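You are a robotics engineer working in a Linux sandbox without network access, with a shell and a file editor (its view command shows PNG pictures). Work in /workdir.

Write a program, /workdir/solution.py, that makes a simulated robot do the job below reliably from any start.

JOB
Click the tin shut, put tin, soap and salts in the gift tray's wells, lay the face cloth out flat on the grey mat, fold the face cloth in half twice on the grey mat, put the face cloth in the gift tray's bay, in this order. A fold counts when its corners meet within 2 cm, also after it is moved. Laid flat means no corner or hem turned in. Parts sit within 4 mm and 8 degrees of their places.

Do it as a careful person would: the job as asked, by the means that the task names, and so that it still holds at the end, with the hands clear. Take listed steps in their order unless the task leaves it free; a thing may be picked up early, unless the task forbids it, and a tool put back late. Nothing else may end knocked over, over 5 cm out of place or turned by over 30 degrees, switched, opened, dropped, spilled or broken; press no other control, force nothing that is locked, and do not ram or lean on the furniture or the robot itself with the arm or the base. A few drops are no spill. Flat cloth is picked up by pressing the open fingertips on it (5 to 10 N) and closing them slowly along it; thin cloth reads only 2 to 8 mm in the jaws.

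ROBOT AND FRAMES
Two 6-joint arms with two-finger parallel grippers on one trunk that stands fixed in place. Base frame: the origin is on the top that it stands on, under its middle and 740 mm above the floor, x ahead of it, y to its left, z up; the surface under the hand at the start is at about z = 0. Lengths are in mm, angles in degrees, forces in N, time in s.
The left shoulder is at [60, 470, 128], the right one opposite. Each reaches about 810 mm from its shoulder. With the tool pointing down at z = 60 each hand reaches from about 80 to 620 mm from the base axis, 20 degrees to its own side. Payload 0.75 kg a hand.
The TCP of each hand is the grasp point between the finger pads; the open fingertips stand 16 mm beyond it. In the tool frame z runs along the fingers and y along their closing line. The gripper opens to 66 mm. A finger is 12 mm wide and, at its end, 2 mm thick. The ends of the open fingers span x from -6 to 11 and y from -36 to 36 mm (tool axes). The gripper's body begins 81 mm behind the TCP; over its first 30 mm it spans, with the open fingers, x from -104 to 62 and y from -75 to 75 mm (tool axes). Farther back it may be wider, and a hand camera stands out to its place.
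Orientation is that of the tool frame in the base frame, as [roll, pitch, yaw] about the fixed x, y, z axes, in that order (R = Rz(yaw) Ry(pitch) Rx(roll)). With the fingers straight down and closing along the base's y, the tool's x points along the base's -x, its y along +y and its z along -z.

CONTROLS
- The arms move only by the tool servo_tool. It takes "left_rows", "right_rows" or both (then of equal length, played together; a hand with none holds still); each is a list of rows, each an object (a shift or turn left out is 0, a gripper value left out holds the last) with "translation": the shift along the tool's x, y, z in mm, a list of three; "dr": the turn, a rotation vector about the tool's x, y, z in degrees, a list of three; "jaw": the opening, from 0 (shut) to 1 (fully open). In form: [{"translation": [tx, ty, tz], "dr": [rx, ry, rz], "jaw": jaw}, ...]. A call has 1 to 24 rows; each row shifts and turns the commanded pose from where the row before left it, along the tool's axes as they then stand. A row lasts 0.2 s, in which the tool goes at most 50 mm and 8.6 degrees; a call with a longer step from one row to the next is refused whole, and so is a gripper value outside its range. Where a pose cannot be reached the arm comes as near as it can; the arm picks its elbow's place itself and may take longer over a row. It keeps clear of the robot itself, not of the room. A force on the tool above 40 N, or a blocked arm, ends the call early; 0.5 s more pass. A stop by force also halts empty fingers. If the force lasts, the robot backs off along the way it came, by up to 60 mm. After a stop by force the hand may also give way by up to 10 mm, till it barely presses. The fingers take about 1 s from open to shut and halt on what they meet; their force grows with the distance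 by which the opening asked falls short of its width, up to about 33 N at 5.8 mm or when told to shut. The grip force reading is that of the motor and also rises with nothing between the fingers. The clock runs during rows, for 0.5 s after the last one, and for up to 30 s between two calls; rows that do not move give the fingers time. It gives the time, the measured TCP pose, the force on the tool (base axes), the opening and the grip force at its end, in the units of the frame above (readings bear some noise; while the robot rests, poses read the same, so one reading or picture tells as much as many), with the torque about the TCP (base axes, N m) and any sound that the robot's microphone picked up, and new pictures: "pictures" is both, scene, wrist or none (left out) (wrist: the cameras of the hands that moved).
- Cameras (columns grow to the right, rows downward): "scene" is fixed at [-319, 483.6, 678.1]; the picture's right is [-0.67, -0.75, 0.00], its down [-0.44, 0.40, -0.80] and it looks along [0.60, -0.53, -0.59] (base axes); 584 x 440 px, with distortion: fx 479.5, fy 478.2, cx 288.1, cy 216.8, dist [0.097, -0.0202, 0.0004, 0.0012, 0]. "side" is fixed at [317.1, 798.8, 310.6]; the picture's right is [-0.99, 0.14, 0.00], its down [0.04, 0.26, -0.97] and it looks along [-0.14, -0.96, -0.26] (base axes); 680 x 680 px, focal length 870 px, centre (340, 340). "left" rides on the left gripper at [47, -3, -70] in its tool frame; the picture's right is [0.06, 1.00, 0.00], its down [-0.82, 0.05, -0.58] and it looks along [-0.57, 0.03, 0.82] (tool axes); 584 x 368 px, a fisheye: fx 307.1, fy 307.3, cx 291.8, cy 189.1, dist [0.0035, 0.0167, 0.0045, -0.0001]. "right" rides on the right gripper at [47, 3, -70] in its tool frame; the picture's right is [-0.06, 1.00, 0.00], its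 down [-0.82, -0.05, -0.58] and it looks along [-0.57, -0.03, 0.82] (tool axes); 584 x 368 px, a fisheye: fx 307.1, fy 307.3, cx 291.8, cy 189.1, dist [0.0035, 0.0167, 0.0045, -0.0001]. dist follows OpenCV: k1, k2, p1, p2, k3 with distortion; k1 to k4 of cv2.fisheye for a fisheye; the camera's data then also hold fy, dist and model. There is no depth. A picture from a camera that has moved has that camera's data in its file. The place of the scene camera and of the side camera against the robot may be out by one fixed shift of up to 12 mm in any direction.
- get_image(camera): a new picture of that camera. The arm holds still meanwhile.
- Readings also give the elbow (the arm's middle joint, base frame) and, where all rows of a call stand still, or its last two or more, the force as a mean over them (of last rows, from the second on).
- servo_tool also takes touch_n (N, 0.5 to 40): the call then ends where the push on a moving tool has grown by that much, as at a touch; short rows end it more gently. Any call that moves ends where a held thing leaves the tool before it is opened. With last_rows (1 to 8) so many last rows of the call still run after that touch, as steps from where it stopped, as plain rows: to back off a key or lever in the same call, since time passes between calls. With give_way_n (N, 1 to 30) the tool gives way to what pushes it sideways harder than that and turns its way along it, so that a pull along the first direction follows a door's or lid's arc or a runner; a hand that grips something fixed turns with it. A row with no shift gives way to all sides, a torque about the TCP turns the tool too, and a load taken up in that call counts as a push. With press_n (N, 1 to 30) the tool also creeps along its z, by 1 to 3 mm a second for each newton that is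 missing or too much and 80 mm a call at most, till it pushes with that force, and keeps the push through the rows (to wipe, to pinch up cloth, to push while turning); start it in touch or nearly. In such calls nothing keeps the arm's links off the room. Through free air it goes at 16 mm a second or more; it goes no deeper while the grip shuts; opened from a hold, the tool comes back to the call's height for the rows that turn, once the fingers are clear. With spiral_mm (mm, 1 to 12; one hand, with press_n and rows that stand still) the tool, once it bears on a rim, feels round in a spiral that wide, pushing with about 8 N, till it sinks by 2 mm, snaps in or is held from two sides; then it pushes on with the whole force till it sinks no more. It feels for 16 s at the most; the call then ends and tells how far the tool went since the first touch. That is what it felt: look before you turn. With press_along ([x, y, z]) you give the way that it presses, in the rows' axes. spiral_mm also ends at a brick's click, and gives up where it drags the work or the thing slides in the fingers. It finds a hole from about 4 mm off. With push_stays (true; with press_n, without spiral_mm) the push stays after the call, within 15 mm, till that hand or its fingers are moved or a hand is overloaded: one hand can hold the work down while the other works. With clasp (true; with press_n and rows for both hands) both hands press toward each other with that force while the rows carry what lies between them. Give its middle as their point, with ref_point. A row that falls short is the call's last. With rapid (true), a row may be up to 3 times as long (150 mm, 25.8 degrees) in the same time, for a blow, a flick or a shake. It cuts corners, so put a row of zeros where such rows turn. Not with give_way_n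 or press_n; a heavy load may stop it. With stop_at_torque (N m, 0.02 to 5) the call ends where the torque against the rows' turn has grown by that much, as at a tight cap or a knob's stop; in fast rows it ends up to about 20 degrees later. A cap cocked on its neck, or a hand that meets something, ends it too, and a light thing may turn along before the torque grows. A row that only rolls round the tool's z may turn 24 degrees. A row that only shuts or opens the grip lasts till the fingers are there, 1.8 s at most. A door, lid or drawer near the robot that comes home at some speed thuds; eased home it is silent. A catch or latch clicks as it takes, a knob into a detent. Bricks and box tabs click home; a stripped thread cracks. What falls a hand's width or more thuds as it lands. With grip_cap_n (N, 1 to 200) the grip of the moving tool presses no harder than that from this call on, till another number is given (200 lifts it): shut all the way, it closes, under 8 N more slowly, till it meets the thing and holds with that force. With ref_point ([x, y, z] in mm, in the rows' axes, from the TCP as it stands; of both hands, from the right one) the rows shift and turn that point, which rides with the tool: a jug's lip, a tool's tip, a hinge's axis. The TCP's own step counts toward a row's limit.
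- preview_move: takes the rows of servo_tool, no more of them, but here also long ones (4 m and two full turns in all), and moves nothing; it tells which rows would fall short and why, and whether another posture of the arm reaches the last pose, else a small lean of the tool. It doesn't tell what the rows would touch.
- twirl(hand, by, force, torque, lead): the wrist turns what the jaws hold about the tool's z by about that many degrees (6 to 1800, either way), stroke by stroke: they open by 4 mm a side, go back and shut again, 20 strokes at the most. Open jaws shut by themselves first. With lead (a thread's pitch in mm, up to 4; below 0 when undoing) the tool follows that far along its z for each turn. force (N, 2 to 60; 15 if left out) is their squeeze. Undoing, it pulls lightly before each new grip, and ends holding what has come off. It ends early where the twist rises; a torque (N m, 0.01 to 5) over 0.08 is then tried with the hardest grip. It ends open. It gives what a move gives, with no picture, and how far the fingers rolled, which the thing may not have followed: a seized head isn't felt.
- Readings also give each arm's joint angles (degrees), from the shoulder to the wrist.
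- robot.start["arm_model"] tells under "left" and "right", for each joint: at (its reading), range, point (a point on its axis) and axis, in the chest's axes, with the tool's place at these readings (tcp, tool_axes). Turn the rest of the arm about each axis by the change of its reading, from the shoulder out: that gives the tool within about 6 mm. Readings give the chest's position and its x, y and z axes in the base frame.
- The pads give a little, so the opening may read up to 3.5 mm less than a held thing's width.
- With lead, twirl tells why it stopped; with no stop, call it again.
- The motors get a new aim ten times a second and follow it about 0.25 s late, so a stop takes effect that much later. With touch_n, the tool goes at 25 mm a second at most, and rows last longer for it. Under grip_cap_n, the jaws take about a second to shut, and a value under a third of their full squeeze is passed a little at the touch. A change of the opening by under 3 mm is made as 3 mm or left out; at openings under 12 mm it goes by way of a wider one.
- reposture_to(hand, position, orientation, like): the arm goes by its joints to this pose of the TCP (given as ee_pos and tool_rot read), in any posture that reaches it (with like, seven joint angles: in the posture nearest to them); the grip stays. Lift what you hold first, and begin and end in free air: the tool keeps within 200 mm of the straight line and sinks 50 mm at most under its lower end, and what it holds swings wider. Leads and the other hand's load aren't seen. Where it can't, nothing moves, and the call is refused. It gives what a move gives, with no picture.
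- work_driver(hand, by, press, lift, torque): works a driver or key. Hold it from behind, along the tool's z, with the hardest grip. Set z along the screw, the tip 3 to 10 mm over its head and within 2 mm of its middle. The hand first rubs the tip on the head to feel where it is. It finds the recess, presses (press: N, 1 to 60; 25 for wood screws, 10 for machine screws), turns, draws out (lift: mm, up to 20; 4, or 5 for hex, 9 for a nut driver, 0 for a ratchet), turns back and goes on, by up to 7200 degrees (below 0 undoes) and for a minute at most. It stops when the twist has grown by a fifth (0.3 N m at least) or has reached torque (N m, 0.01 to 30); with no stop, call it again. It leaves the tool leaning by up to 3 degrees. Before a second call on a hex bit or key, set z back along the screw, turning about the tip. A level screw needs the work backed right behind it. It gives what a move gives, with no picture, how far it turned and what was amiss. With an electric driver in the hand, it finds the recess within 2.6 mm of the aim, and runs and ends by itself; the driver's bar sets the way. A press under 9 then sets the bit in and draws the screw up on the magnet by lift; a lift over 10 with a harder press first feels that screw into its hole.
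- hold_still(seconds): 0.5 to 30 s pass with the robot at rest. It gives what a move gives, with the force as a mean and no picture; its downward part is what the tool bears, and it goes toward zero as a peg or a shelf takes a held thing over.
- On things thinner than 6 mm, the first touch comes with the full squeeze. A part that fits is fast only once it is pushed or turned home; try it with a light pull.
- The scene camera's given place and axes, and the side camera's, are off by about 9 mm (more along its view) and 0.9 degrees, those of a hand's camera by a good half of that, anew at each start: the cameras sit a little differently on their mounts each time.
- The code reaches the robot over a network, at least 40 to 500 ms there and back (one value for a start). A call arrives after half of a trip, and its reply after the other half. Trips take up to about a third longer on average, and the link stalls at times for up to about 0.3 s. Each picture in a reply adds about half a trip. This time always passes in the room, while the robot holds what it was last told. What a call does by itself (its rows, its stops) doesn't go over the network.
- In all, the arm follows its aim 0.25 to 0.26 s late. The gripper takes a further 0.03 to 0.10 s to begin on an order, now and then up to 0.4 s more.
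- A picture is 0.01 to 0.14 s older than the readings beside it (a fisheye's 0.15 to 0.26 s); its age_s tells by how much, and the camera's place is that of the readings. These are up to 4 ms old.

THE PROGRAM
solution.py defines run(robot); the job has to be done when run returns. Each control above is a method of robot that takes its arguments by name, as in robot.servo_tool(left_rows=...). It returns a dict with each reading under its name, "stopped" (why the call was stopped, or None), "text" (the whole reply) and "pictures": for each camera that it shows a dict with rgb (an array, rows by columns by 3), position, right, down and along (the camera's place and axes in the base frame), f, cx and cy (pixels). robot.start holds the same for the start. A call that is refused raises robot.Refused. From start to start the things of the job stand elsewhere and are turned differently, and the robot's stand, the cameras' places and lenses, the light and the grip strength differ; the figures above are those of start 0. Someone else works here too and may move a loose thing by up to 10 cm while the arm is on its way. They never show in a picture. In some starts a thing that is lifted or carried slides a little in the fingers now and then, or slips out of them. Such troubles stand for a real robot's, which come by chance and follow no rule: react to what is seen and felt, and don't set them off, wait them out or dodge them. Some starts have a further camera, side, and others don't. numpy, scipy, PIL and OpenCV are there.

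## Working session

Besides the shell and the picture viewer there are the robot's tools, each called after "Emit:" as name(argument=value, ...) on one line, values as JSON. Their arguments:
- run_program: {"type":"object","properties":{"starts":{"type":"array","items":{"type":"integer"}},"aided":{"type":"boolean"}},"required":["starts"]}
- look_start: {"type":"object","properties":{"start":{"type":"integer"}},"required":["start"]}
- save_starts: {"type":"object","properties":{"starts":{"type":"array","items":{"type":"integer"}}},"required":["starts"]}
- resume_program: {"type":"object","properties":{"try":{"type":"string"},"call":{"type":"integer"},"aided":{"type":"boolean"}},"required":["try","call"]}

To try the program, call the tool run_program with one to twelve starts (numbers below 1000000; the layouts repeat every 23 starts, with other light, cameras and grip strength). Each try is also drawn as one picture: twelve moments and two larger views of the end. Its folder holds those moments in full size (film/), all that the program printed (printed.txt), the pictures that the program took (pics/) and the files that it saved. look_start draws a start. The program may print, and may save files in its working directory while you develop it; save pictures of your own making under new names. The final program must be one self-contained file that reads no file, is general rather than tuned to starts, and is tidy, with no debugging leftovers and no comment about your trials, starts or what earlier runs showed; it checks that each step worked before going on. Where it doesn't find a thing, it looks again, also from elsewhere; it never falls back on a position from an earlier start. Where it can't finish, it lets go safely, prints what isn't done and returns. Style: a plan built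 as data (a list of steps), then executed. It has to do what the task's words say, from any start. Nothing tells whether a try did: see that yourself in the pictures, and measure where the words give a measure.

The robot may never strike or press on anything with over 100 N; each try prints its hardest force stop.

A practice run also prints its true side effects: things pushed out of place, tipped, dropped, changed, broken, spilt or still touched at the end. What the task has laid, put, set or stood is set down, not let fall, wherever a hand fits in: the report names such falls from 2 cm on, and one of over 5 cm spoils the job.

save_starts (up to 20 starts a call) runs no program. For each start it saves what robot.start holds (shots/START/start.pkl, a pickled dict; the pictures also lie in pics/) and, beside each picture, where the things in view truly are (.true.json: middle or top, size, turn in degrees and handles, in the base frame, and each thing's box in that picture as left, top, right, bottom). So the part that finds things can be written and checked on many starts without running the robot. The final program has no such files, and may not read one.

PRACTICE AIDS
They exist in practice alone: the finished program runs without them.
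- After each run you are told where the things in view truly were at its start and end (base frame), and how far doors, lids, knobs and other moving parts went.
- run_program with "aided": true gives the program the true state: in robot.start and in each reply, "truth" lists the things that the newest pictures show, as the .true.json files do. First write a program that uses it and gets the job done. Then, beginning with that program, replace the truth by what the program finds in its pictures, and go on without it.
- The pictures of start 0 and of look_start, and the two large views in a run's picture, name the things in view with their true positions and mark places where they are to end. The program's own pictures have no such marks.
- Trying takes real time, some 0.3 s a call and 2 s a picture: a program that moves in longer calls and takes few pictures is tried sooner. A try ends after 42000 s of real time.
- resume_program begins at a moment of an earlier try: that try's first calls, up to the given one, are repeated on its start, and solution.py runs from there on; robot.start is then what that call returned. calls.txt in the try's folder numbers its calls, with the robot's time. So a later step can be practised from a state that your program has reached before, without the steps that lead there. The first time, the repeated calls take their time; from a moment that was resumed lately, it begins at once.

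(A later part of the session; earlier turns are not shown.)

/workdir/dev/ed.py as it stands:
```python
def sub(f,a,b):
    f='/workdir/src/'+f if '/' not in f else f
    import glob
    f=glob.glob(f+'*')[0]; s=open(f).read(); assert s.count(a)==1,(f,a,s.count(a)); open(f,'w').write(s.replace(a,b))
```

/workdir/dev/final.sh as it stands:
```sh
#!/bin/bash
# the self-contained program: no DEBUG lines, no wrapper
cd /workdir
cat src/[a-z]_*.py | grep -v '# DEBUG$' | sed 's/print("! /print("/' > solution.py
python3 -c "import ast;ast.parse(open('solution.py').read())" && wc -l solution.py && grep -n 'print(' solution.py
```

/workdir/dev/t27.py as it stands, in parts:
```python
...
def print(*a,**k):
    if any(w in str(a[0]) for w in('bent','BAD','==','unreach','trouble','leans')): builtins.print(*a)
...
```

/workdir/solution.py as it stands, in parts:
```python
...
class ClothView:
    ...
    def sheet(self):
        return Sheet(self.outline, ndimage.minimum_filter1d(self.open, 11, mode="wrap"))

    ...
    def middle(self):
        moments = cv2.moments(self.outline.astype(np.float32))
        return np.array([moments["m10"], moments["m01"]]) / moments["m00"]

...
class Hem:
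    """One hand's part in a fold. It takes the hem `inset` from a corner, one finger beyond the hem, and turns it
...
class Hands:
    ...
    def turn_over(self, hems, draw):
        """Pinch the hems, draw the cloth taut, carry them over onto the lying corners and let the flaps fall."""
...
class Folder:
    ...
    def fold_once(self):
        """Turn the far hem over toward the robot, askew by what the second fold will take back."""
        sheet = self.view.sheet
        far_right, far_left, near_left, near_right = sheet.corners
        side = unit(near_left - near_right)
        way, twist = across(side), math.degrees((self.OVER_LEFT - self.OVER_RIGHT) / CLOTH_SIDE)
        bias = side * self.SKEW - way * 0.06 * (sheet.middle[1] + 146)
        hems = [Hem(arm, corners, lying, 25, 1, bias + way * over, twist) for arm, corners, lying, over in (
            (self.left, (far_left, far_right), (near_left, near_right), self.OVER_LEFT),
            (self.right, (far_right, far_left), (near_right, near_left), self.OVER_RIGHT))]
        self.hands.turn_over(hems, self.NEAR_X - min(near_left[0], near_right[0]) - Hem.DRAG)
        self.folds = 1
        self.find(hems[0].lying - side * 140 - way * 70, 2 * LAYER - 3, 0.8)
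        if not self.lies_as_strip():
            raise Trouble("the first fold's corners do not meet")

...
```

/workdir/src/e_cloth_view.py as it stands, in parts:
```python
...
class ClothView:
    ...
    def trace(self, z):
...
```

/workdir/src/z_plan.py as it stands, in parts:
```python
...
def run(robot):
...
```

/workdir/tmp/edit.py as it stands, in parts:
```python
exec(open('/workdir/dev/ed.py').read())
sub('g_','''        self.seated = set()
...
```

Emit:
run_program(starts=[525,548,571,594,617,527,550,573], aided=true)

```text
start 525: the program ran to its end; ended at 569 s after 179 calls; force stops 0; side effects: none; picture: runs/084_start525/film.png
truly, at the start (base frame, mm): scrub tin middle [145.0, 180.0, 23.0], turned 111.0 degrees; soap bar middle [197.0, 306.0, 20.0], turned 103.0 degrees; bath salt tube middle [107.0, 272.0, 37.0], turned 111.0 degrees; tin lid middle [235.0, 217.0, 12.0], turned 111.0 degrees; face cloth middle [306.0, -510.0, 22.0], its own corners [[281.0, -579.0, 7.0], [360.0, -519.0, 3.0], [319.0, -368.0, 3.0], [214.0, -569.0, 4.0]], 33% lying open; grey mat top [135.0, -160.0, 0.0], turned 90.0 degrees; gift tray's bay top [176.0, 246.0, 6.0], turned 111.0 degrees; gift tray middle [138.0, 231.0, 12.0], turned 111.0 degrees
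truly, at the end (base frame, mm): scrub tin middle [65.0, 129.0, 29.0], turned 106.0 degrees; soap bar middle [37.0, 198.0, 28.0], turned 112.0 degrees; bath salt tube middle [12.0, 263.0, 37.0], turned 109.0 degrees; tin lid middle [65.0, 129.0, 44.0], turned 112.0 degrees; face cloth middle [180.0, 239.0, 20.0], its own corners [[105.0, 279.0, 31.0], [90.0, 282.0, 16.0], [95.0, 282.0, 11.0], [104.0, 271.0, 9.0]], 26% lying open; grey mat top [135.0, -160.0, 0.0], turned 90.0 degrees; gift tray's bay top [176.0, 246.0, 6.0], turned 111.0 degrees; gift tray middle [138.0, 231.0, 12.0], turned 111.0 degrees; cotton bud pot middle [625.0, -430.0, 48.0], turned -75.0 degrees; jar candle middle [615.0, -550.0, 45.0], turned -100.0 degrees
wall 646 s |

start 548: the program ran to its end; ended at 480 s after 181 calls; force stops 0; side effects: none; picture: runs/084_start548/film.png
truly, at the start (base frame, mm): scrub tin middle [145.0, 180.0, 23.0], turned 111.0 degrees; soap bar middle [197.0, 306.0, 20.0], turned 103.0 degrees; bath salt tube middle [107.0, 272.0, 37.0], turned 111.0 degrees; tin lid middle [235.0, 217.0, 12.0], turned 111.0 degrees; face cloth middle [306.0, -510.0, 22.0], its own corners [[281.0, -579.0, 7.0], [360.0, -519.0, 3.0], [319.0, -368.0, 3.0], [214.0, -569.0, 4.0]], 33% lying open; grey mat top [135.0, -160.0, 0.0], turned 90.0 degrees; gift tray's bay top [176.0, 246.0, 6.0], turned 111.0 degrees; gift tray middle [138.0, 231.0, 12.0], turned 111.0 degrees; cotton bud pot middle [625.0, -430.0, 48.0], turned -75.0 degrees
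truly, at the end (base frame, mm): scrub tin middle [64.0, 130.0, 29.0], turned 106.0 degrees; soap bar middle [36.0, 199.0, 28.0], turned 111.0 degrees; bath salt tube middle [11.0, 262.0, 37.0], turned 111.0 degrees; tin lid middle [64.0, 130.0, 44.0], turned 111.0 degrees; face cloth middle [184.0, 240.0, 21.0], its own corners [[102.0, 283.0, 25.0], [98.0, 289.0, 11.0], [106.0, 290.0, 9.0], [120.0, 280.0, 9.0]], 26% lying open; grey mat top [135.0, -160.0, 0.0], turned 90.0 degrees; gift tray's bay top [176.0, 246.0, 6.0], turned 111.0 degrees; gift tray middle [138.0, 231.0, 12.0], turned 111.0 degrees; cotton bud pot middle [625.0, -430.0, 48.0], turned -75.0 degrees; jar candle middle [615.0, -550.0, 45.0], turned -100.0 degrees
wall 549 s |

start 571: the program ran to its end; ended at 511 s after 174 calls; force stops 0; side effects: none; picture: runs/084_start571/film.png
truly, at the start (base frame, mm): scrub tin middle [145.0, 180.0, 23.0], turned 111.0 degrees; soap bar middle [197.0, 306.0, 20.0], turned 103.0 degrees; bath salt tube middle [107.0, 272.0, 37.0], turned 111.0 degrees; tin lid middle [235.0, 217.0, 12.0], turned 111.0 degrees; face cloth middle [306.0, -510.0, 22.0], its own corners [[280.0, -579.0, 7.0], [360.0, -519.0, 3.0], [319.0, -368.0, 3.0], [214.0, -569.0, 4.0]], 33% lying open; grey mat top [135.0, -160.0, 0.0], turned 90.0 degrees; gift tray's bay top [176.0, 246.0, 6.0], turned 111.0 degrees; gift tray middle [138.0, 231.0, 12.0], turned 111.0 degrees; cotton bud pot middle [625.0, -430.0, 48.0], turned -75.0 degrees; jar candle middle [615.0, -550.0, 45.0], turned -100.0 degrees
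truly, at the end (base frame, mm): scrub tin middle [63.0, 129.0, 29.0], turned 106.0 degrees; soap bar middle [37.0, 199.0, 28.0], turned 112.0 degrees; bath salt tube middle [12.0, 263.0, 37.0], turned 110.0 degrees; tin lid middle [63.0, 129.0, 44.0], turned 111.0 degrees; face cloth middle [184.0, 240.0, 21.0], its own corners [[109.0, 285.0, 28.0], [109.0, 292.0, 10.0], [118.0, 303.0, 16.0], [128.0, 297.0, 9.0]], 26% lying open; grey mat top [135.0, -160.0, 0.0], turned 90.0 degrees; gift tray's bay top [176.0, 246.0, 6.0], turned 111.0 degrees; gift tray middle [138.0, 231.0, 12.0], turned 111.0 degrees; cotton bud pot middle [625.0, -430.0, 48.0], turned -75.0 degrees; jar candle middle [615.0, -550.0, 45.0], turned -100.0 degrees
wall 574 s |

start 594: the program ran to its end; ended at 490 s after 180 calls; force stops 0; side effects: none; picture: runs/084_start594/film.png
truly, at the start (base frame, mm): scrub tin middle [145.0, 180.0, 23.0], turned 111.0 degrees; soap bar middle [197.0, 306.0, 20.0], turned 103.0 degrees; bath salt tube middle [107.0, 272.0, 37.0], turned 111.0 degrees; tin lid middle [235.0, 217.0, 12.0], turned 111.0 degrees; face cloth middle [306.0, -510.0, 22.0], its own corners [[280.0, -579.0, 7.0], [360.0, -519.0, 3.0], [319.0, -368.0, 3.0], [214.0, -569.0, 4.0]], 33% lying open; grey mat top [135.0, -160.0, 0.0], turned 90.0 degrees; gift tray's bay top [176.0, 246.0, 6.0], turned 111.0 degrees; cotton bud pot middle [625.0, -430.0, 48.0], turned -75.0 degrees; gift tray middle [138.0, 231.0, 12.0], turned 111.0 degrees; jar candle middle [615.0, -550.0, 45.0], turned -100.0 degrees
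truly, at the end (base frame, mm): scrub tin middle [65.0, 130.0, 29.0], turned 107.0 degrees; soap bar middle [37.0, 200.0, 28.0], turned 111.0 degrees; bath salt tube middle [12.0, 264.0, 37.0], turned 111.0 degrees; tin lid middle [65.0, 130.0, 44.0], turned 113.0 degrees; face cloth middle [178.0, 241.0, 18.0], its own corners [[103.0, 285.0, 34.0], [91.0, 289.0, 12.0], [100.0, 292.0, 10.0], [101.0, 275.0, 9.0]], 26% lying open; grey mat top [135.0, -160.0, 0.0], turned 90.0 degrees; gift tray's bay top [176.0, 246.0, 6.0], turned 111.0 degrees; gift tray middle [138.0, 231.0, 12.0], turned 111.0 degrees; cotton bud pot middle [625.0, -430.0, 48.0], turned -75.0 degrees; jar candle middle [615.0, -550.0, 45.0], turned -100.0 degrees
wall 571 s |

start 617: the program ran to its end; ended at 435 s after 167 calls; force stops 0; side effects: none; picture: runs/084_start617/film.png
truly, at the start (base frame, mm): scrub tin middle [145.0, 180.0, 23.0], turned 111.0 degrees; soap bar middle [197.0, 306.0, 20.0], turned 103.0 degrees; bath salt tube middle [107.0, 272.0, 37.0], turned 111.0 degrees; tin lid middle [235.0, 217.0, 12.0], turned 111.0 degrees; face cloth middle [306.0, -510.0, 22.0], its own corners [[280.0, -579.0, 7.0], [360.0, -519.0, 3.0], [319.0, -368.0, 3.0], [214.0, -569.0, 4.0]], 33% lying open; grey mat top [135.0, -160.0, 0.0], turned 90.0 degrees; gift tray's bay top [176.0, 246.0, 6.0], turned 111.0 degrees; gift tray middle [138.0, 231.0, 12.0], turned 111.0 degrees; cotton bud pot middle [625.0, -430.0, 48.0], turned -75.0 degrees
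truly, at the end (base frame, mm): scrub tin middle [63.0, 129.0, 29.0], turned 106.0 degrees; soap bar middle [38.0, 198.0, 28.0], turned 112.0 degrees; bath salt tube middle [11.0, 264.0, 37.0], turned 112.0 degrees; tin lid middle [63.0, 129.0, 44.0], turned 112.0 degrees; face cloth middle [178.0, 234.0, 19.0], its own corners [[106.0, 282.0, 30.0], [90.0, 280.0, 19.0], [101.0, 291.0, 15.0], [100.0, 277.0, 10.0]], 26% lying open; grey mat top [135.0, -160.0, 0.0], turned 90.0 degrees; gift tray's bay top [176.0, 246.0, 6.0], turned 111.0 degrees; gift tray middle [138.0, 231.0, 12.0], turned 111.0 degrees; cotton bud pot middle [625.0, -430.0, 48.0], turned -75.0 degrees; jar candle middle [615.0, -550.0, 45.0], turned -100.0 degrees
wall 521 s |

start 527: the program ran to its end; ended at 535 s after 178 calls; force stops 0; side effects: none; picture: runs/084_start527/film.png
truly, at the start (base frame, mm): scrub tin middle [278.0, 207.0, 23.0], turned -171.0 degrees; soap bar middle [167.0, 285.0, 20.0], turned -179.0 degrees; bath salt tube middle [180.0, 190.0, 37.0], turned -171.0 degrees; tin lid middle [261.0, 302.0, 12.0], turned -171.0 degrees; face cloth middle [271.0, -425.0, 22.0], its own corners [[253.0, -497.0, 7.0], [325.0, -427.0, 3.0], [278.0, -285.0, 3.0], [186.0, -492.0, 5.0]], 33% lying open; grey mat top [135.0, -160.0, 0.0], turned 90.0 degrees; gift tray's bay top [221.0, 252.0, 6.0], turned -171.0 degrees; gift tray middle [227.0, 211.0, 12.0], turned -171.0 degrees; cotton bud pot middle [625.0, -430.0, 48.0], turned -75.0 degrees
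truly, at the end (base frame, mm): scrub tin middle [309.0, 117.0, 29.0], turned -178.0 degrees; soap bar middle [237.0, 105.0, 28.0], turned -171.0 degrees; bath salt tube middle [167.0, 95.0, 37.0], turned -173.0 degrees; tin lid middle [309.0, 117.0, 44.0], turned -171.0 degrees; face cloth middle [220.0, 244.0, 22.0], its own corners [[169.0, 305.0, 39.0], [154.0, 318.0, 28.0], [155.0, 316.0, 22.0], [169.0, 307.0, 12.0]], 26% lying open; grey mat top [135.0, -160.0, 0.0], turned 90.0 degrees; gift tray's bay top [221.0, 252.0, 6.0], turned -171.0 degrees; gift tray middle [227.0, 211.0, 12.0], turned -171.0 degrees; cotton bud pot middle [625.0, -430.0, 48.0], turned -75.0 degrees; jar candle middle [615.0, -550.0, 45.0], turned -100.0 degrees
wall 613 s |

start 550: the program ran to its end; ended at 491 s after 181 calls; force stops 0; side effects: none; picture: runs/084_start550/film.png
truly, at the start (base frame, mm): scrub tin middle [278.0, 207.0, 23.0], turned -171.0 degrees; soap bar middle [167.0, 285.0, 20.0], turned -179.0 degrees; bath salt tube middle [180.0, 190.0, 37.0], turned -171.0 degrees; tin lid middle [262.0, 302.0, 12.0], turned -171.0 degrees; face cloth middle [271.0, -425.0, 22.0], its own corners [[253.0, -497.0, 7.0], [325.0, -427.0, 3.0], [278.0, -285.0, 3.0], [185.0, -492.0, 5.0]], 33% lying open; grey mat top [135.0, -160.0, 0.0], turned 90.0 degrees; gift tray's bay top [221.0, 252.0, 6.0], turned -171.0 degrees; gift tray middle [227.0, 211.0, 12.0], turned -171.0 degrees; cotton bud pot middle [625.0, -430.0, 48.0], turned -75.0 degrees
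truly, at the end (base frame, mm): scrub tin middle [309.0, 117.0, 29.0], turned -177.0 degrees; soap bar middle [235.0, 104.0, 28.0], turned -171.0 degrees; bath salt tube middle [168.0, 95.0, 37.0], turned -171.0 degrees; tin lid middle [309.0, 117.0, 44.0], turned -172.0 degrees; face cloth middle [222.0, 246.0, 22.0], its own corners [[164.0, 305.0, 41.0], [143.0, 308.0, 27.0], [153.0, 312.0, 22.0], [160.0, 301.0, 13.0]], 25% lying open; grey mat top [135.0, -160.0, 0.0], turned 90.0 degrees; gift tray's bay top [221.0, 251.0, 6.0], turned -171.0 degrees; gift tray middle [227.0, 211.0, 12.0], turned -171.0 degrees; cotton bud pot middle [625.0, -430.0, 48.0], turned -75.0 degrees; jar candle middle [615.0, -550.0, 45.0], turned -100.0 degrees
wall 572 s |

start 573: the program ran to its end; ended at 449 s after 170 calls; force stops 0; side effects: none; picture: runs/084_start573/film.png
truly, at the start (base frame, mm): scrub tin middle [278.0, 207.0, 23.0], turned -171.0 degrees; soap bar middle [167.0, 285.0, 20.0], turned -179.0 degrees; bath salt tube middle [180.0, 190.0, 37.0], turned -171.0 degrees; tin lid middle [261.0, 302.0, 12.0], turned -171.0 degrees; face cloth middle [271.0, -425.0, 22.0], its own corners [[253.0, -497.0, 7.0], [325.0, -427.0, 3.0], [278.0, -285.0, 3.0], [186.0, -492.0, 5.0]], 33% lying open; grey mat top [135.0, -160.0, 0.0], turned 90.0 degrees; gift tray's bay top [221.0, 252.0, 6.0], turned -171.0 degrees; gift tray middle [227.0, 211.0, 12.0], turned -171.0 degrees
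truly, at the end (base frame, mm): scrub tin middle [309.0, 117.0, 29.0], turned -176.0 degrees; soap bar middle [236.0, 105.0, 28.0], turned -171.0 degrees; bath salt tube middle [167.0, 95.0, 37.0], turned -171.0 degrees; tin lid middle [309.0, 117.0, 44.0], turned -171.0 degrees; face cloth middle [219.0, 242.0, 20.0], its own corners [[158.0, 304.0, 28.0], [150.0, 314.0, 16.0], [162.0, 316.0, 13.0], [162.0, 303.0, 9.0]], 26% lying open; grey mat top [135.0, -160.0, 0.0], turned 90.0 degrees; gift tray's bay top [221.0, 252.0, 6.0], turned -171.0 degrees; gift tray middle [227.0, 211.0, 12.0], turned -171.0 degrees; cotton bud pot middle [625.0, -430.0, 48.0], turned -75.0 degrees; jar candle middle [615.0, -550.0, 45.0], turned -100.0 degrees
wall 561 s |
```

```bash
cd /workdir && python3 dev/t48.py 084; for r in runs/084_start*; do s=${r##*start}; echo $r $((s%23)) $(grep -c '^!  sheet' $r/trace.txt) $(grep '^! [a-z]' $r/trace.txt | grep -v step | tr '\n' ';'); grep '^!  place\|^!  plan\|^!  lined' $r/trace.txt | cut -c1-70 | tr '\n' ';'; echo; done
```

```text
start variant         | fold1 R(s,x) L(s,x) | max c0-c1 | c2-c3 | mov-lie  z0 || bay max ...
525                 | 12  12   6  -9 || 15: -13   8 |  6   8 | -2   4 z26 || 18:  -9  12 | 14  -4 |  4   0 z31
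527                 | 12  14   6  -7 || 23: -19  12 |  6   7 | -6  10 z28 || 20: -16  13 | 12 -12 |  0  -0 z39
548                 | 10   9   5 -10 || 14: -13   6 |  6   9 | -4   0 z22 || 24:  -7   1 | 14  -9 |  6 -11 z25
550                 | 15  17   9 -10 || 22:  -6  21 | 10  10 |  0   6 z27 || 21:  -6  21 | 12  -5 |  0  -3 z41
571                 | 11  11   6 -11 || 16: -11   8 |  7  10 | -7  -2 z22 || 22:  -7  -3 |  9  -7 | -5 -17 z28
573                 | 12  16   7  -9 || 17: -16   7 |  7   7 | -6   1 z22 || 16: -11   6 | 13   2 |  1  -8 z28
594                 | 13  12   6 -11 || 15: -14   5 |  7   9 | -4   1 z26 || 17:  -9   9 | 16   6 |  4  -2 z34
617                 | 13  13   7 -10 || 14:  -4  13 |  8   7 | -8   1 z25 || 16:  -4  16 | 12   6 | -2  -4 z30
runs/084_start525 19 3
!  place [-56. -11.] 1 44;!  place [-1.  1.] 1 -9;!  plan 91 [(20, 45, 4), (0, 45, 8)] -3,-279,3 -277,-268,4 -278,2,3 -1;!  plan 10 [(0, 45, 8)] -289,3,3 -277,-9,13 -4,6,15 -10,-3,5;
runs/084_start527 21 3
!  place [-64. -11.] 3 55;!  place [ 3. -1.] 3 -5;!  plan 104 [(20, 45, 4), (0, 45, 8)] -9,-279,3 -284,-263,4 -282,6,3 -;!  plan 10 [(0, 45, 8)] -284,15,3 -274,0,12 0,4,15 -7,-2,7;
runs/084_start548 19 4
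!  place [-97. -56.] 22 121;!  place [-51. -13.] 3 37;!  place [ 0. -1.] 2 -13;!  plan 91 [(20, 45, 8), (0, 45, 8)] 1,-277,3 -272,-267,4 -274,5,3 3,-;!  plan 10 [(0, 45, 4)] -286,-1,3 -276,-11,13 -3,3,16 -8,-7,5;
runs/084_start550 21 3
!  place [-62.  -7.] 3 54;!  place [ 2. -0.] 2 -5;!  plan 103 [(20, 45, 4), (0, 45, 8)] -8,-279,3 -282,-268,4 -283,2,3 -;!  plan 10 [(0, 45, 8)] -288,14,3 -273,-5,12 -2,7,13 -11,-3,7;
runs/084_start571 19 3
!  place [-61.  -5.] 3 46;!  place [ 0. -0.] 2 -10;!  plan 94 [(20, 45, 4), (0, 45, 8)] -2,-277,3 -278,-262,4 -277,6,3 1,;!  plan 10 [(0, 45, 4)] -287,0,3 -276,-11,13 -3,8,15 -9,-3,5;
runs/084_start573 21 3
!  place [-59. -13.] 2 47;!  place [ 0. -0.] 2 -9;!  plan 96 [(20, 45, 4), (0, 45, 8)] -5,-279,3 -279,-267,4 -279,3,3 -1;!  plan 10 [(0, 45, 8)] -283,15,3 -272,-2,12 1,5,16 -7,-4,7;
runs/084_start594 19 3
!  place [-58.  -6.] 2 43;!  place [-0.  0.] 1 -10;!  plan 91 [(20, 45, 4), (0, 45, 8)] 1,-278,3 -273,-269,4 -276,1,3 1,-;!  plan 10 [(0, 45, 4)] -288,5,3 -275,-7,12 -3,8,15 -9,-3,5;
runs/084_start617 19 3
!  place [-59.  -8.] 3 45;!  place [2. 3.] 2 -4;!  plan 94 [(20, 45, 8), (0, 45, 4)] 2,-277,3 -274,-266,4 -276,3,3 1,0;!  plan 10 [(0, 45, 4)] -288,5,3 -277,-9,12 -2,4,15 -9,-6,5;
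```

```bash
cd /workdir && for r in 071 076 083; do python3 dev/t48.py $r | tail -n +2 | while read s rest; do d=runs/${r}_start$s; g=$(grep -m1 '^!  plan' $d/trace.txt | cut -c1-50); echo "$s L$((s%23)) $rest $g"; done; done | sed 's/  */ /g' | sort -t L -k2 -n | cut -c1-170; cat dev/t104.py | head -60
```

```text
414 L0 | 12 11 6 -11 || 14: -11 8 | 6 10 | -2 2 z24 || 17: -8 8 | 12 -4 | 2 -6 z30 ! plan 34 [(12, 45, 4), (0, 45, 8)] 6,-276,3 -269
483 L0 | 9 7 5 -11 || 15: -13 4 | 7 10 | -3 2 z23 || 15: -11 8 | 14 5 | -0 -2 z35 ! plan 34 [(12, 45, 4), (0, 45, 8)] 4,-279,3 -271
300 L1 | 13 11 9 -14 || 17: -7 7 | 11 14 | -1 -0 z24 || 19: -4 7 | 18 5 | 4 -7 z28 ! plan 35 [(8, 45, 8), (0, 45, 8)] -6,-278,3 -280
484 L1 | 11 9 7 -11 || 13: -5 6 | 7 8 | -1 6 z25 || 9: -8 5 | 8 1 | 0 3 z35 ! plan 38 [(4, 45, 4), (4, 45, 8)] -10,-278,3 -28
278 L2 | 5 6 3 -5 || 16: -16 4 | 3 4 | 2 2 z23 || 17: -11 6 | 5 -1 | 9 4 z30 ! plan 43 [(8, 45, 4), (4, 45, 8)] -1,-272,3 -275
279 L3 | 10 9 6 -11 || 13: -13 2 | 6 7 | -4 2 z21 || 16: -10 4 | 13 -3 | 4 -4 z30 ! plan 35 [(16, 45, 4), (0, 45, 8)] 9,-279,3 -267
304 L5 | 10 6 8 -10 || 14: -13 4 | 6 8 | -4 2 z23 || 18: -8 5 | 8 -11 | 2 -7 z30 ! plan 40 [(4, 45, 4), (8, 45, 8)] -4,-277,3 -279
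305 L6 | 9 4 9 -10 || 13: -11 -1 | 9 9 | -1 -1 z23 || 19: -9 -3 | 13 -1 | 7 -9 z35 ! plan 68 [(20, 45, 4), (0, 45, 8)] -4,-271,3 -27
284 L8 | 9 8 4 -11 || 14: -11 6 | 7 10 | -5 2 z22 || 14: -13 0 | 8 5 | -2 -4 z29 ! plan 34 [(8, 45, 4), (4, 45, 8)] 5,-278,3 -270,
445 L8 | 12 8 7 -13 || 14: -10 5 | 7 12 | -2 4 z23 || 19: -8 7 | 14 1 | 8 -1 z39 ! plan 35 [(8, 45, 4), (4, 45, 8)] 3,-278,3 -272,
468 L8 | 5 4 4 -4 || 17: -17 -1 | 4 3 | -6 1 z22 || 15: -15 0 | 5 4 | -1 0 z37 ! plan 31 [(8, 45, 4), (4, 45, 8)] 7,-279,3 -267,
491 L8 | 7 6 3 -7 || 16: -15 4 | 5 6 | -3 2 z24 || 13: -12 4 | 11 4 | 0 0 z40 ! plan 34 [(8, 45, 4), (4, 45, 8)] 7,-276,3 -268,
514 L8 | 8 6 5 -9 || 14: -14 1 | 5 7 | 0 -1 z21 || 18: -12 0 | 8 -1 | 8 -4 z27 ! plan 37 [(8, 45, 4), (4, 45, 8)] 3,-279,3 -272,
286 L10 | 13 10 7 -13 || 15: -12 2 | 10 12 | -2 -2 z25 || 18: -8 2 | 16 -1 | 4 -8 z33 ! plan 36 [(4, 45, 4), (8, 45, 8)] 0,-276,3 -274,
287 L11 | 14 10 6 -16 || 17: -10 5 | 8 15 | 0 5 z22 || 12: -10 0 | 10 5 | 2 -6 z29 ! plan 32 [(20, 45, 4), (0, 45, 8)] 4,-274,3 -270
403 L12 | 12 13 9 -10 || 13: -11 1 | 5 12 | -3 4 z21 || 19: -5 4 | 19 4 | 7 -4 z26 ! plan 35 [(20, 45, 4), (0, 45, 8)] -3,-276,3 -27
404 L13 | 10 12 6 -11 || 13: -11 7 | 6 9 | -2 1 z24 || 17: -7 11 | 15 7 | 5 -1 z28 ! plan 37 [(16, 45, 4), (0, 45, 8)] -3,-278,3 -27
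290 L14 | 9 7 6 -8 || 14: -11 8 | 7 6 | -5 -2 z23 || 17: -11 1 | 9 5 | -3 -9 z31 ! plan 37 [(4, 45, 4), (8, 45, 8)] 1,-279,3 -273,
405 L14 | 10 8 10 -11 || 13: -6 5 | 10 8 | -4 0 z24 || 9: -6 6 | 6 3 | 0 2 z34 ! plan 48 [(8, 45, 4), (4, 45, 8)] -1,-275,3 -272
291 L15 | 10 7 5 -12 || 14: -13 6 | 7 10 | -3 -2 z24 || 15: -8 5 | 10 -4 | 0 -8 z32 ! plan 36 [(8, 45, 4), (4, 45, 8)] -3,-276,3 -277
406 L15 | 11 10 7 -11 || 19: -8 7 | 8 9 |-10 -3 z28 || 18: -6 7 | 10 7 | -6 -9 z31 ! plan 33 [(8, 45, 4), (4, 45, 8)] -5,-276,3 -278
292 L16 | 5 4 3 -6 || 13: -13 0 | 3 5 | 1 4 z21 || 17: -14 2 | 8 4 | 6 0 z31 ! plan 34 [(4, 45, 4), (8, 45, 8)] 4,-279,3 -271,
407 L16 | 4 5 3 -5 || 21: -21 5 | 2 3 | -4 3 z22 || 17: -17 0 | 1 -9 | -1 -8 z31 ! plan 33 [(4, 45, 4), (8, 45, 8)] 2,-278,3 -272,
408 L17 | 15 11 7 -15 || 18: -10 6 | 10 15 | 0 2 z23 || 17: -8 1 | 12 1 | 4 -9 z28 ! plan 37 [(16, 45, 4), (0, 45, 8)] 3,-276,3 -272
477 L17 | 14 11 9 -11 || 16: -12 4 | 6 8 | -4 8 z24 || 12: -6 4 | 11 -6 | 2 2 z30 ! plan 39 [(16, 45, 4), (0, 45, 8)] 2,-277,3 -273
500 L17 | 18 16 11 -17 || 19: -3 14 | 12 15 | -2 0 z24 || 18: -3 19 | 14 3 | -2 -3 z40 ! plan 35 [(16, 45, 4), (0, 45, 8)] 5,-277,4 -270
409 L18 | 9 8 6 -12 || 16: -9 5 | 7 9 | -7 -1 z24 || 17: -6 6 | 5 -5 | -2 -12 z30 ! plan 40 [(8, 45, 4), (4, 45, 8)] -1,-275,3 -274
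295 L19 | 11 11 7 -8 || 17: -14 6 | 6 6 | 0 10 z25 || 15: -14 6 | 11 -3 | 2 2 z33 ! plan 92 [(12, 45, 4), (0, 45, 8)] 1,-278,3 -274
410 L19 | 12 13 9 -9 || 15: -11 10 | 9 6 | -5 0 z24 || 16: -8 5 | 12 -4 | 0 -8 z29 ! plan 92 [(12, 45, 4), (0, 45, 8)] 2,-277,3 -273
479 L19 | 12 8 7 -10 || 13: -13 4 | 7 8 | -3 0 z24 || 17: -10 3 | 14 7 | 4 -5 z30 ! plan 91 [(12, 45, 4), (4, 45, 8)] 2,-277,3 -273
502 L19 | 14 13 9 -8 || 30: -21 17 | 9 5 | -5 17 z28 || 22: -17 13 | 21 3 | 3 11 z35 could not lay the face cloth out flat: the face cloth would not lie flat ! plan 91 [(
411 L20 | 9 9 6 -11 || 12: -8 6 | 6 8 | -4 4 z25 || 16: -7 6 | 9 -12 | 3 -4 z39 ! plan 39 [(4, 45, 4), (8, 45, 8)] 5,-272,3 -272,
480 L20 | 6 4 2 -3 || 21: -11 1 | 2 0 | 14 -0 z20 || 29: -8 2 | -2 -17 | 14 -14 z29 ! plan 36 [(4, 45, 4), (8, 45, 8)] 4,-273,3 -270,
503 L20 | 9 8 5 -11 || 15: -13 6 | 7 10 | -3 4 z26 || 18: -9 5 | 13 3 | 7 1 z40 ! plan 38 [(4, 45, 4), (8, 45, 8)] 7,-273,3 -268,
412 L21 | 13 13 7 -9 || 16: -5 15 | 7 7 | -5 3 z27 || 17: -2 17 | 6 1 | -2 -3 z29 ! plan 94 [(12, 45, 4), (4, 45, 8)] -5,-278,3 -27
413 L22 | 11 11 6 -8 || 21: -19 7 | 7 7 | -5 9 z24 || 16: -14 7 | 11 5 | -0 7 z30 ! plan 60 [(16, 45, 4), (0, 45, 8)] -14,-277,3 -2
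import sys,re,glob,numpy as np,itertools
exec(open('/workdir/dev/t48.py').read().split('import os')[0]); exec(open('/workdir/dev/ends.py').read())
vec=lambda Q:np.r_[(Q[:2].mean(0)-Q[2:].mean(0)),(Q[0]-Q[1]),(Q[2]-Q[3])]
def cor(v): m,A,B=v[...,:2],v[...,2:4],v[...,4:]; return np.stack([m+A/2,m-A/2,B/2,-B/2],-2)
def mx(v): Q=cor(v); return np.linalg.norm(Q[...,:,None,:]-Q[...,None,:,:],axis=-1).max((-1,-2))
def data(runs):
    M,B=[],[]
    for r in runs:
        if r in ENDS:
            for s,(m,C) in ENDS[r].items():
                C=np.array(C,float); o=C[:,:2].mean(0)-m; a=np.arctan2(o[1],o[0])-np.pi/4
                al=np.array([np.cos(a),np.sin(a)]); ac=np.array([al[1],-al[0]]); B.append(vec((C[:,:2]-C[:,:2].mean(0))@np.array([al,ac]).T))
            continue
        for d in sorted(glob.glob('/workdir/runs/%03d_*'%r)):
            T=[l[1:].strip() for l in open(d+'/trace.txt') if l.startswith('!')]
            for tag,X in(('wiped',M),('bay',B)):
                l=[four(l) for l in T if l.startswith(tag)]
                if l and l[-1]: X.append(vec(l[-1][1][:,:2]))
    return np.array(M),np.array(B)
if __name__=='__main__':
    M,B=data(list(map(int,sys.argv[1:]))); print('p t A B'); print('mat',len(M),M.mean(0),M.std(0),(mx(M)<=20).mean()); print('bay',len(B),B.mean(0),B.std(0),(mx(B)<=20).mean())
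    rng=np.random.default_rng(0); J=lambda X:(X[None]+rng.normal(0,1.3,(150,)+X.shape)).reshape(-1,6); m,b=J(M),J(B)
    def ev(p,t,s,u):
        d=np.r_[p,t,s,s+u,s,s-u]; return (mx(m+d)<=20).mean(),(mx(b+d)<=20).mean()
    print('now',np.round(np.array(ev(0,0,0,0))*100))
    res=sorted(((np.prod(ev(*k)),k) for k in itertools.product((-3,-1.5,0,1.5),(-1.5,0,1.5,3),(-2,-1,0,1),(-6,-4,-2,0))),reverse=True)
    for r,k in res[:10]: print('p t skew over',k,'%.3f'%r,np.round(np.array(ev(*k))*100))
    for k in [(0,0,0,-2),(0,0,0,-4),(0,1.5,0,0),(0,1.5,0,-2)]: print(k,np.round(np.array(ev(*k))*100))
```

```bash
cd /workdir && cat dev/t48.py; cat > dev/t106.py <<'E'
import sys,re,glob,subprocess,numpy as np
rows=[]
for r,cmd in (('070',8.2),('071',7.8),('074',7.1),('076',7.8),('083',7.8),('084',7.8)):
    out=subprocess.run(['python3','dev/t48.py',r],capture_output=True,text=True).stdout.splitlines()[1:]
    for l in out:
        s=l.split()[0]; n=list(map(float,re.findall(r'-?\d+',l.split('|',1)[1].split('could')[0])))
        if len(n)<20: continue
        T=open(f'runs/{r}_start{s}/trace.txt').read()
        i=T.index('!  plan'); y=float(re.findall(r'view \[\s*(-?[\d.]+)\s+(-?[\d.]+)',T[:i])[-1][1]); x=float(re.findall(r'view \[\s*(-?[\d.]+)\s+(-?[\d.]+)',T[:i])[-1][0])
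        draw=float(T[i:].split()[2])
        rows.append((int(r),int(s)%23,cmd,x,y,draw,*n[:20]))
A=np.array(rows); np.set_printoptions(precision=3,suppress=True,linewidth=200)
X=np.c_[np.ones(len(A)),A[:,2]-7.8,A[:,4]+146,A[:,5]-36]
for name,v in (('sR',A[:,6]),('xR',A[:,7]),('sL',A[:,8]),('xL',A[:,9]),('matA_al',A[:,11]),('matA_ac',A[:,12]),('matB_al',A[:,13]),('matB_ac',A[:,14]),('p',A[:,15]),('t',A[:,16]),('bayA_al',A[:,19]),('bayA_ac',A[:,20]),('bayB_al',A[:,21]),('bayB_ac',A[:,22]),('bp',A[:,23]),('bt',A[:,24])):
    c,*_=np.linalg.lstsq(X,v,rcond=None); res=v-X@c; se=np.sqrt(np.diag(np.linalg.inv(X.T@X)))*res.std()
    print(name,c,'se',se,'res %.1f of %.1f'%(res.std(),v.std()))
print(len(A))
for lo,hi in ((-200,-170),(-170,-140),(-140,0)):
    k=(A[:,4]>lo)&(A[:,4]<=hi); print(lo,hi,k.sum(),'mat',(A[k,10]<=20).mean(),'bay',(A[k,18]<=20).mean(), A[k,6:10].mean(0))
for lo,hi in ((0,6.5),(6.5,9.5),(9.5,11.5),(11.5,13.5),(13.5,30)):
    k=(A[:,6]>lo)&(A[:,6]<=hi); print('s',lo,hi,k.sum(),'mat',(A[k,10]<=20).mean().round(2),A[k,10].mean().round(1),'bay',(A[k,18]<=20).mean().round(2),A[k,18].mean().round(1))
E
python3 dev/t106.py
```

```text
import sys,re,glob,numpy as np
np.set_printoptions(suppress=True,linewidth=200,precision=1)
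def q(l): return np.array([[int(x) for x in m] for m in re.findall(r'(-?\d+),(-?\d+),(-?\d+)',l)[:4]],float)
def four(l):
    m=re.search(r'<4:(\d+) al\[(.*?)\] ac\[(.*?)\] z\[(.*?)\]',l)
    return None if not m else (int(m[1]),np.array([m[k].split() for k in(2,3,4)],float).T)
f=lambda v:' '.join('%3.0f'%x for x in np.ravel(v))
def desc(Q): return '%s |%s |%s'%(f((Q[0]-Q[1])[:2]),f((Q[2]-Q[3])[:2]),f((Q[:2].mean(0)-Q[2:].mean(0))[:2]))
import os; TAGS=os.environ.get('T','bay').split(',')
print('start variant         | fold1 R(s,x) L(s,x) | max c0-c1 | c2-c3 | mov-lie  z0 || bay max ...'); R=[]
for run in sys.argv[1:]:
  for d in sorted(glob.glob('/workdir/runs/%03d_*'%int(run)),key=lambda d:int(d.split('start')[1])):
    T=[l[1:].strip() for l in open(d+'/trace.txt') if l.startswith('!')]; g=lambda t:[l for l in T if l.startswith(t)]
    row='%3s %-16s'%(d.split('start')[1],' '.join(g('V')[0].split()[2:]) if g('V') else '')
    D=[l for l in g('done') if not four(l)]
    if D: Q=q(D[-1]); a,b=Q[1]-Q[0],Q[2]-Q[3]; row+='|'+f([a[1],a[0],b[1],b[0]])
    else: row+='|'+' '*15
    for tag in (g('wiped') or g('done'),*(g(t) for t in TAGS)):
        if tag and four(tag[-1]): m,Q=four(tag[-1]); row+=' ||%3d: %s z%2d'%(m,desc(Q),Q[0,2])
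    print(row,*g('trouble'),*g('could'))
sR [10.089  1.205 -0.041  0.019] se [0.332 0.884 0.011 0.013] res 2.3 of 2.7
xR [ 8.524  0.465 -0.048  0.04 ] se [0.394 1.049 0.013 0.015] res 2.8 of 3.3
sL [ 5.824  0.736 -0.011  0.018] se [0.28  0.747 0.01  0.011] res 2.0 of 2.1
xL [-10.647  -2.264   0.031   0.035] se [0.413 1.1   0.014 0.016] res 2.9 of 3.1
matA_al [-12.58    0.841  -0.025  -0.004] se [0.61  1.624 0.021 0.023] res 4.3 of 4.3
matA_ac [ 5.091 -0.071 -0.004  0.073] se [0.625 1.665 0.021 0.024] res 4.4 of 4.7
matB_al [ 6.383  1.747 -0.012  0.012] se [0.299 0.795 0.01  0.011] res 2.1 of 2.2
matB_ac [ 8.96   2.669 -0.036 -0.036] se [0.415 1.104 0.014 0.016] res 2.9 of 3.1
p [-2.837  2.476  0.022 -0.009] se [0.486 1.294 0.016 0.018] res 3.4 of 3.6
t [3.102 0.433 0.014 0.02 ] se [0.556 1.479 0.019 0.021] res 3.9 of 3.9
bayA_al [-9.786  0.26  -0.014  0.009] se [0.503 1.339 0.017 0.019] res 3.5 of 3.6
bayA_ac [ 4.899 -0.631 -0.006  0.069] se [0.783 2.085 0.027 0.03 ] res 5.5 of 5.7
bayB_al [10.483  1.192 -0.052  0.02 ] se [0.531 1.415 0.018 0.02 ] res 3.7 of 4.1
bayB_ac [ 1.478  1.648 -0.06  -0.061] se [0.893 2.376 0.03  0.034] res 6.2 of 6.5
bp [ 2.574  1.233  0.014 -0.012] se [0.547 1.456 0.019 0.021] res 3.8 of 3.9
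bt [-1.941 -0.618  0.023 -0.005] se [0.831 2.212 0.028 0.031] res 5.8 of 5.8
68
-200 -170 27 mat 0.8518518518518519 bay 0.7407407407407407 [ 11.815  11.222   6.593 -10.63 ]
-170 -140 19 mat 0.8947368421052632 bay 0.8947368421052632 [ 10.263   8.684   5.789 -10.   ]
-140 0 22 mat 0.7727272727272727 bay 0.8636363636363636 [ 9.182  7.591  5.773 -9.864]
s 0 6.5 6 mat 0.67 17.3 bay 0.83 18.5
s 6.5 9.5 20 mat 0.9 16.2 bay 0.85 17.4
s 9.5 11.5 16 mat 0.81 16.2 bay 0.81 16.9
s 11.5 13.5 18 mat 0.89 15.8 bay 0.89 17.7
s 13.5 30 8 mat 0.75 19.5 bay 0.62 17.6
```

```bash
cd /workdir && python3 - <<'E'
exec(open('/workdir/dev/ed.py').read())
sub('i_', '''        bias = side * self.SKEW - way * 0.06 * (sheet.middle[1] + 146)
''', '''        draw, leftward = self.NEAR_X - min(near_left[0], near_right[0]) - Hem.DRAG, sheet.middle[1] + 146
        bias = side * (self.SKEW + 0.025 * leftward) - way * (0.06 * leftward + 0.035 * (draw - 36))
''')
sub('i_', '''        self.hands.turn_over(hems, self.NEAR_X - min(near_left[0], near_right[0]) - Hem.DRAG)
''', '''        self.hands.turn_over(hems, draw)
''')
E
dev/final.sh && cp solution.py tmp/final_085.py && rm -rf tmp/src_085 && cp -r src tmp/src_085 && python3 -m pyflakes solution.py 2>&1 | head; grep -n "DEBUG\|truth\|open(" solution.py | head; cat dev/addrun.py; cat tmp/r80.py | head -5
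```

```text
2238 solution.py
2232:            print("could not " + steps[index].name + ":", trouble)
2236:                print("not done:", "; ".join(step.name for step in steps[index:]))
python3.13: No module named pyflakes
import sys,numpy as np
run=int(sys.argv[1]); exec(open('/workdir/tmp/r%d.py'%run).read())
exec(open('/workdir/dev/t94.py').read().split('if __name__')[0]); judge([r[:6] for r in R])
s=open('/workdir/dev/ends.py').read()
if 'ENDS[%d]'%run not in s: open('/workdir/dev/ends.py','a').write('\nENDS[%d]=%r\n'%(run,{r[0]:(r[6],r[5]) for r in R}))
exec(open('/workdir/dev/t104.py').read().split('if __name__')[0])
for r,v in zip(R,data([run])[1]): print(r[0],'p t A B',f(v),'%.1f'%mx(v))
R=[
(439,(286,260,31),(174,316),(238,355,32),(296,390),[[226,238,34],[214,250,22],[214,239,12],[213,230,11]],(305,216)),
(440,(250,194,-96),(362,251),(355,177,-96),(348,108),[[158,266,32],[149,270,25],[161,272,17],[156,258,9]],(202,187)),
(441,(196,212,-86),(298,287),(302,214,-86),(307,144),[[101,266,29],[97,279,17],[92,270,11],[93,255,10]],(154,197)),
(442,(287,223,105),(202,131),(181,202,105),(165,270),[[256,275,31],[252,283,16],[255,281,11],[266,278,9]],(328,224)),
```

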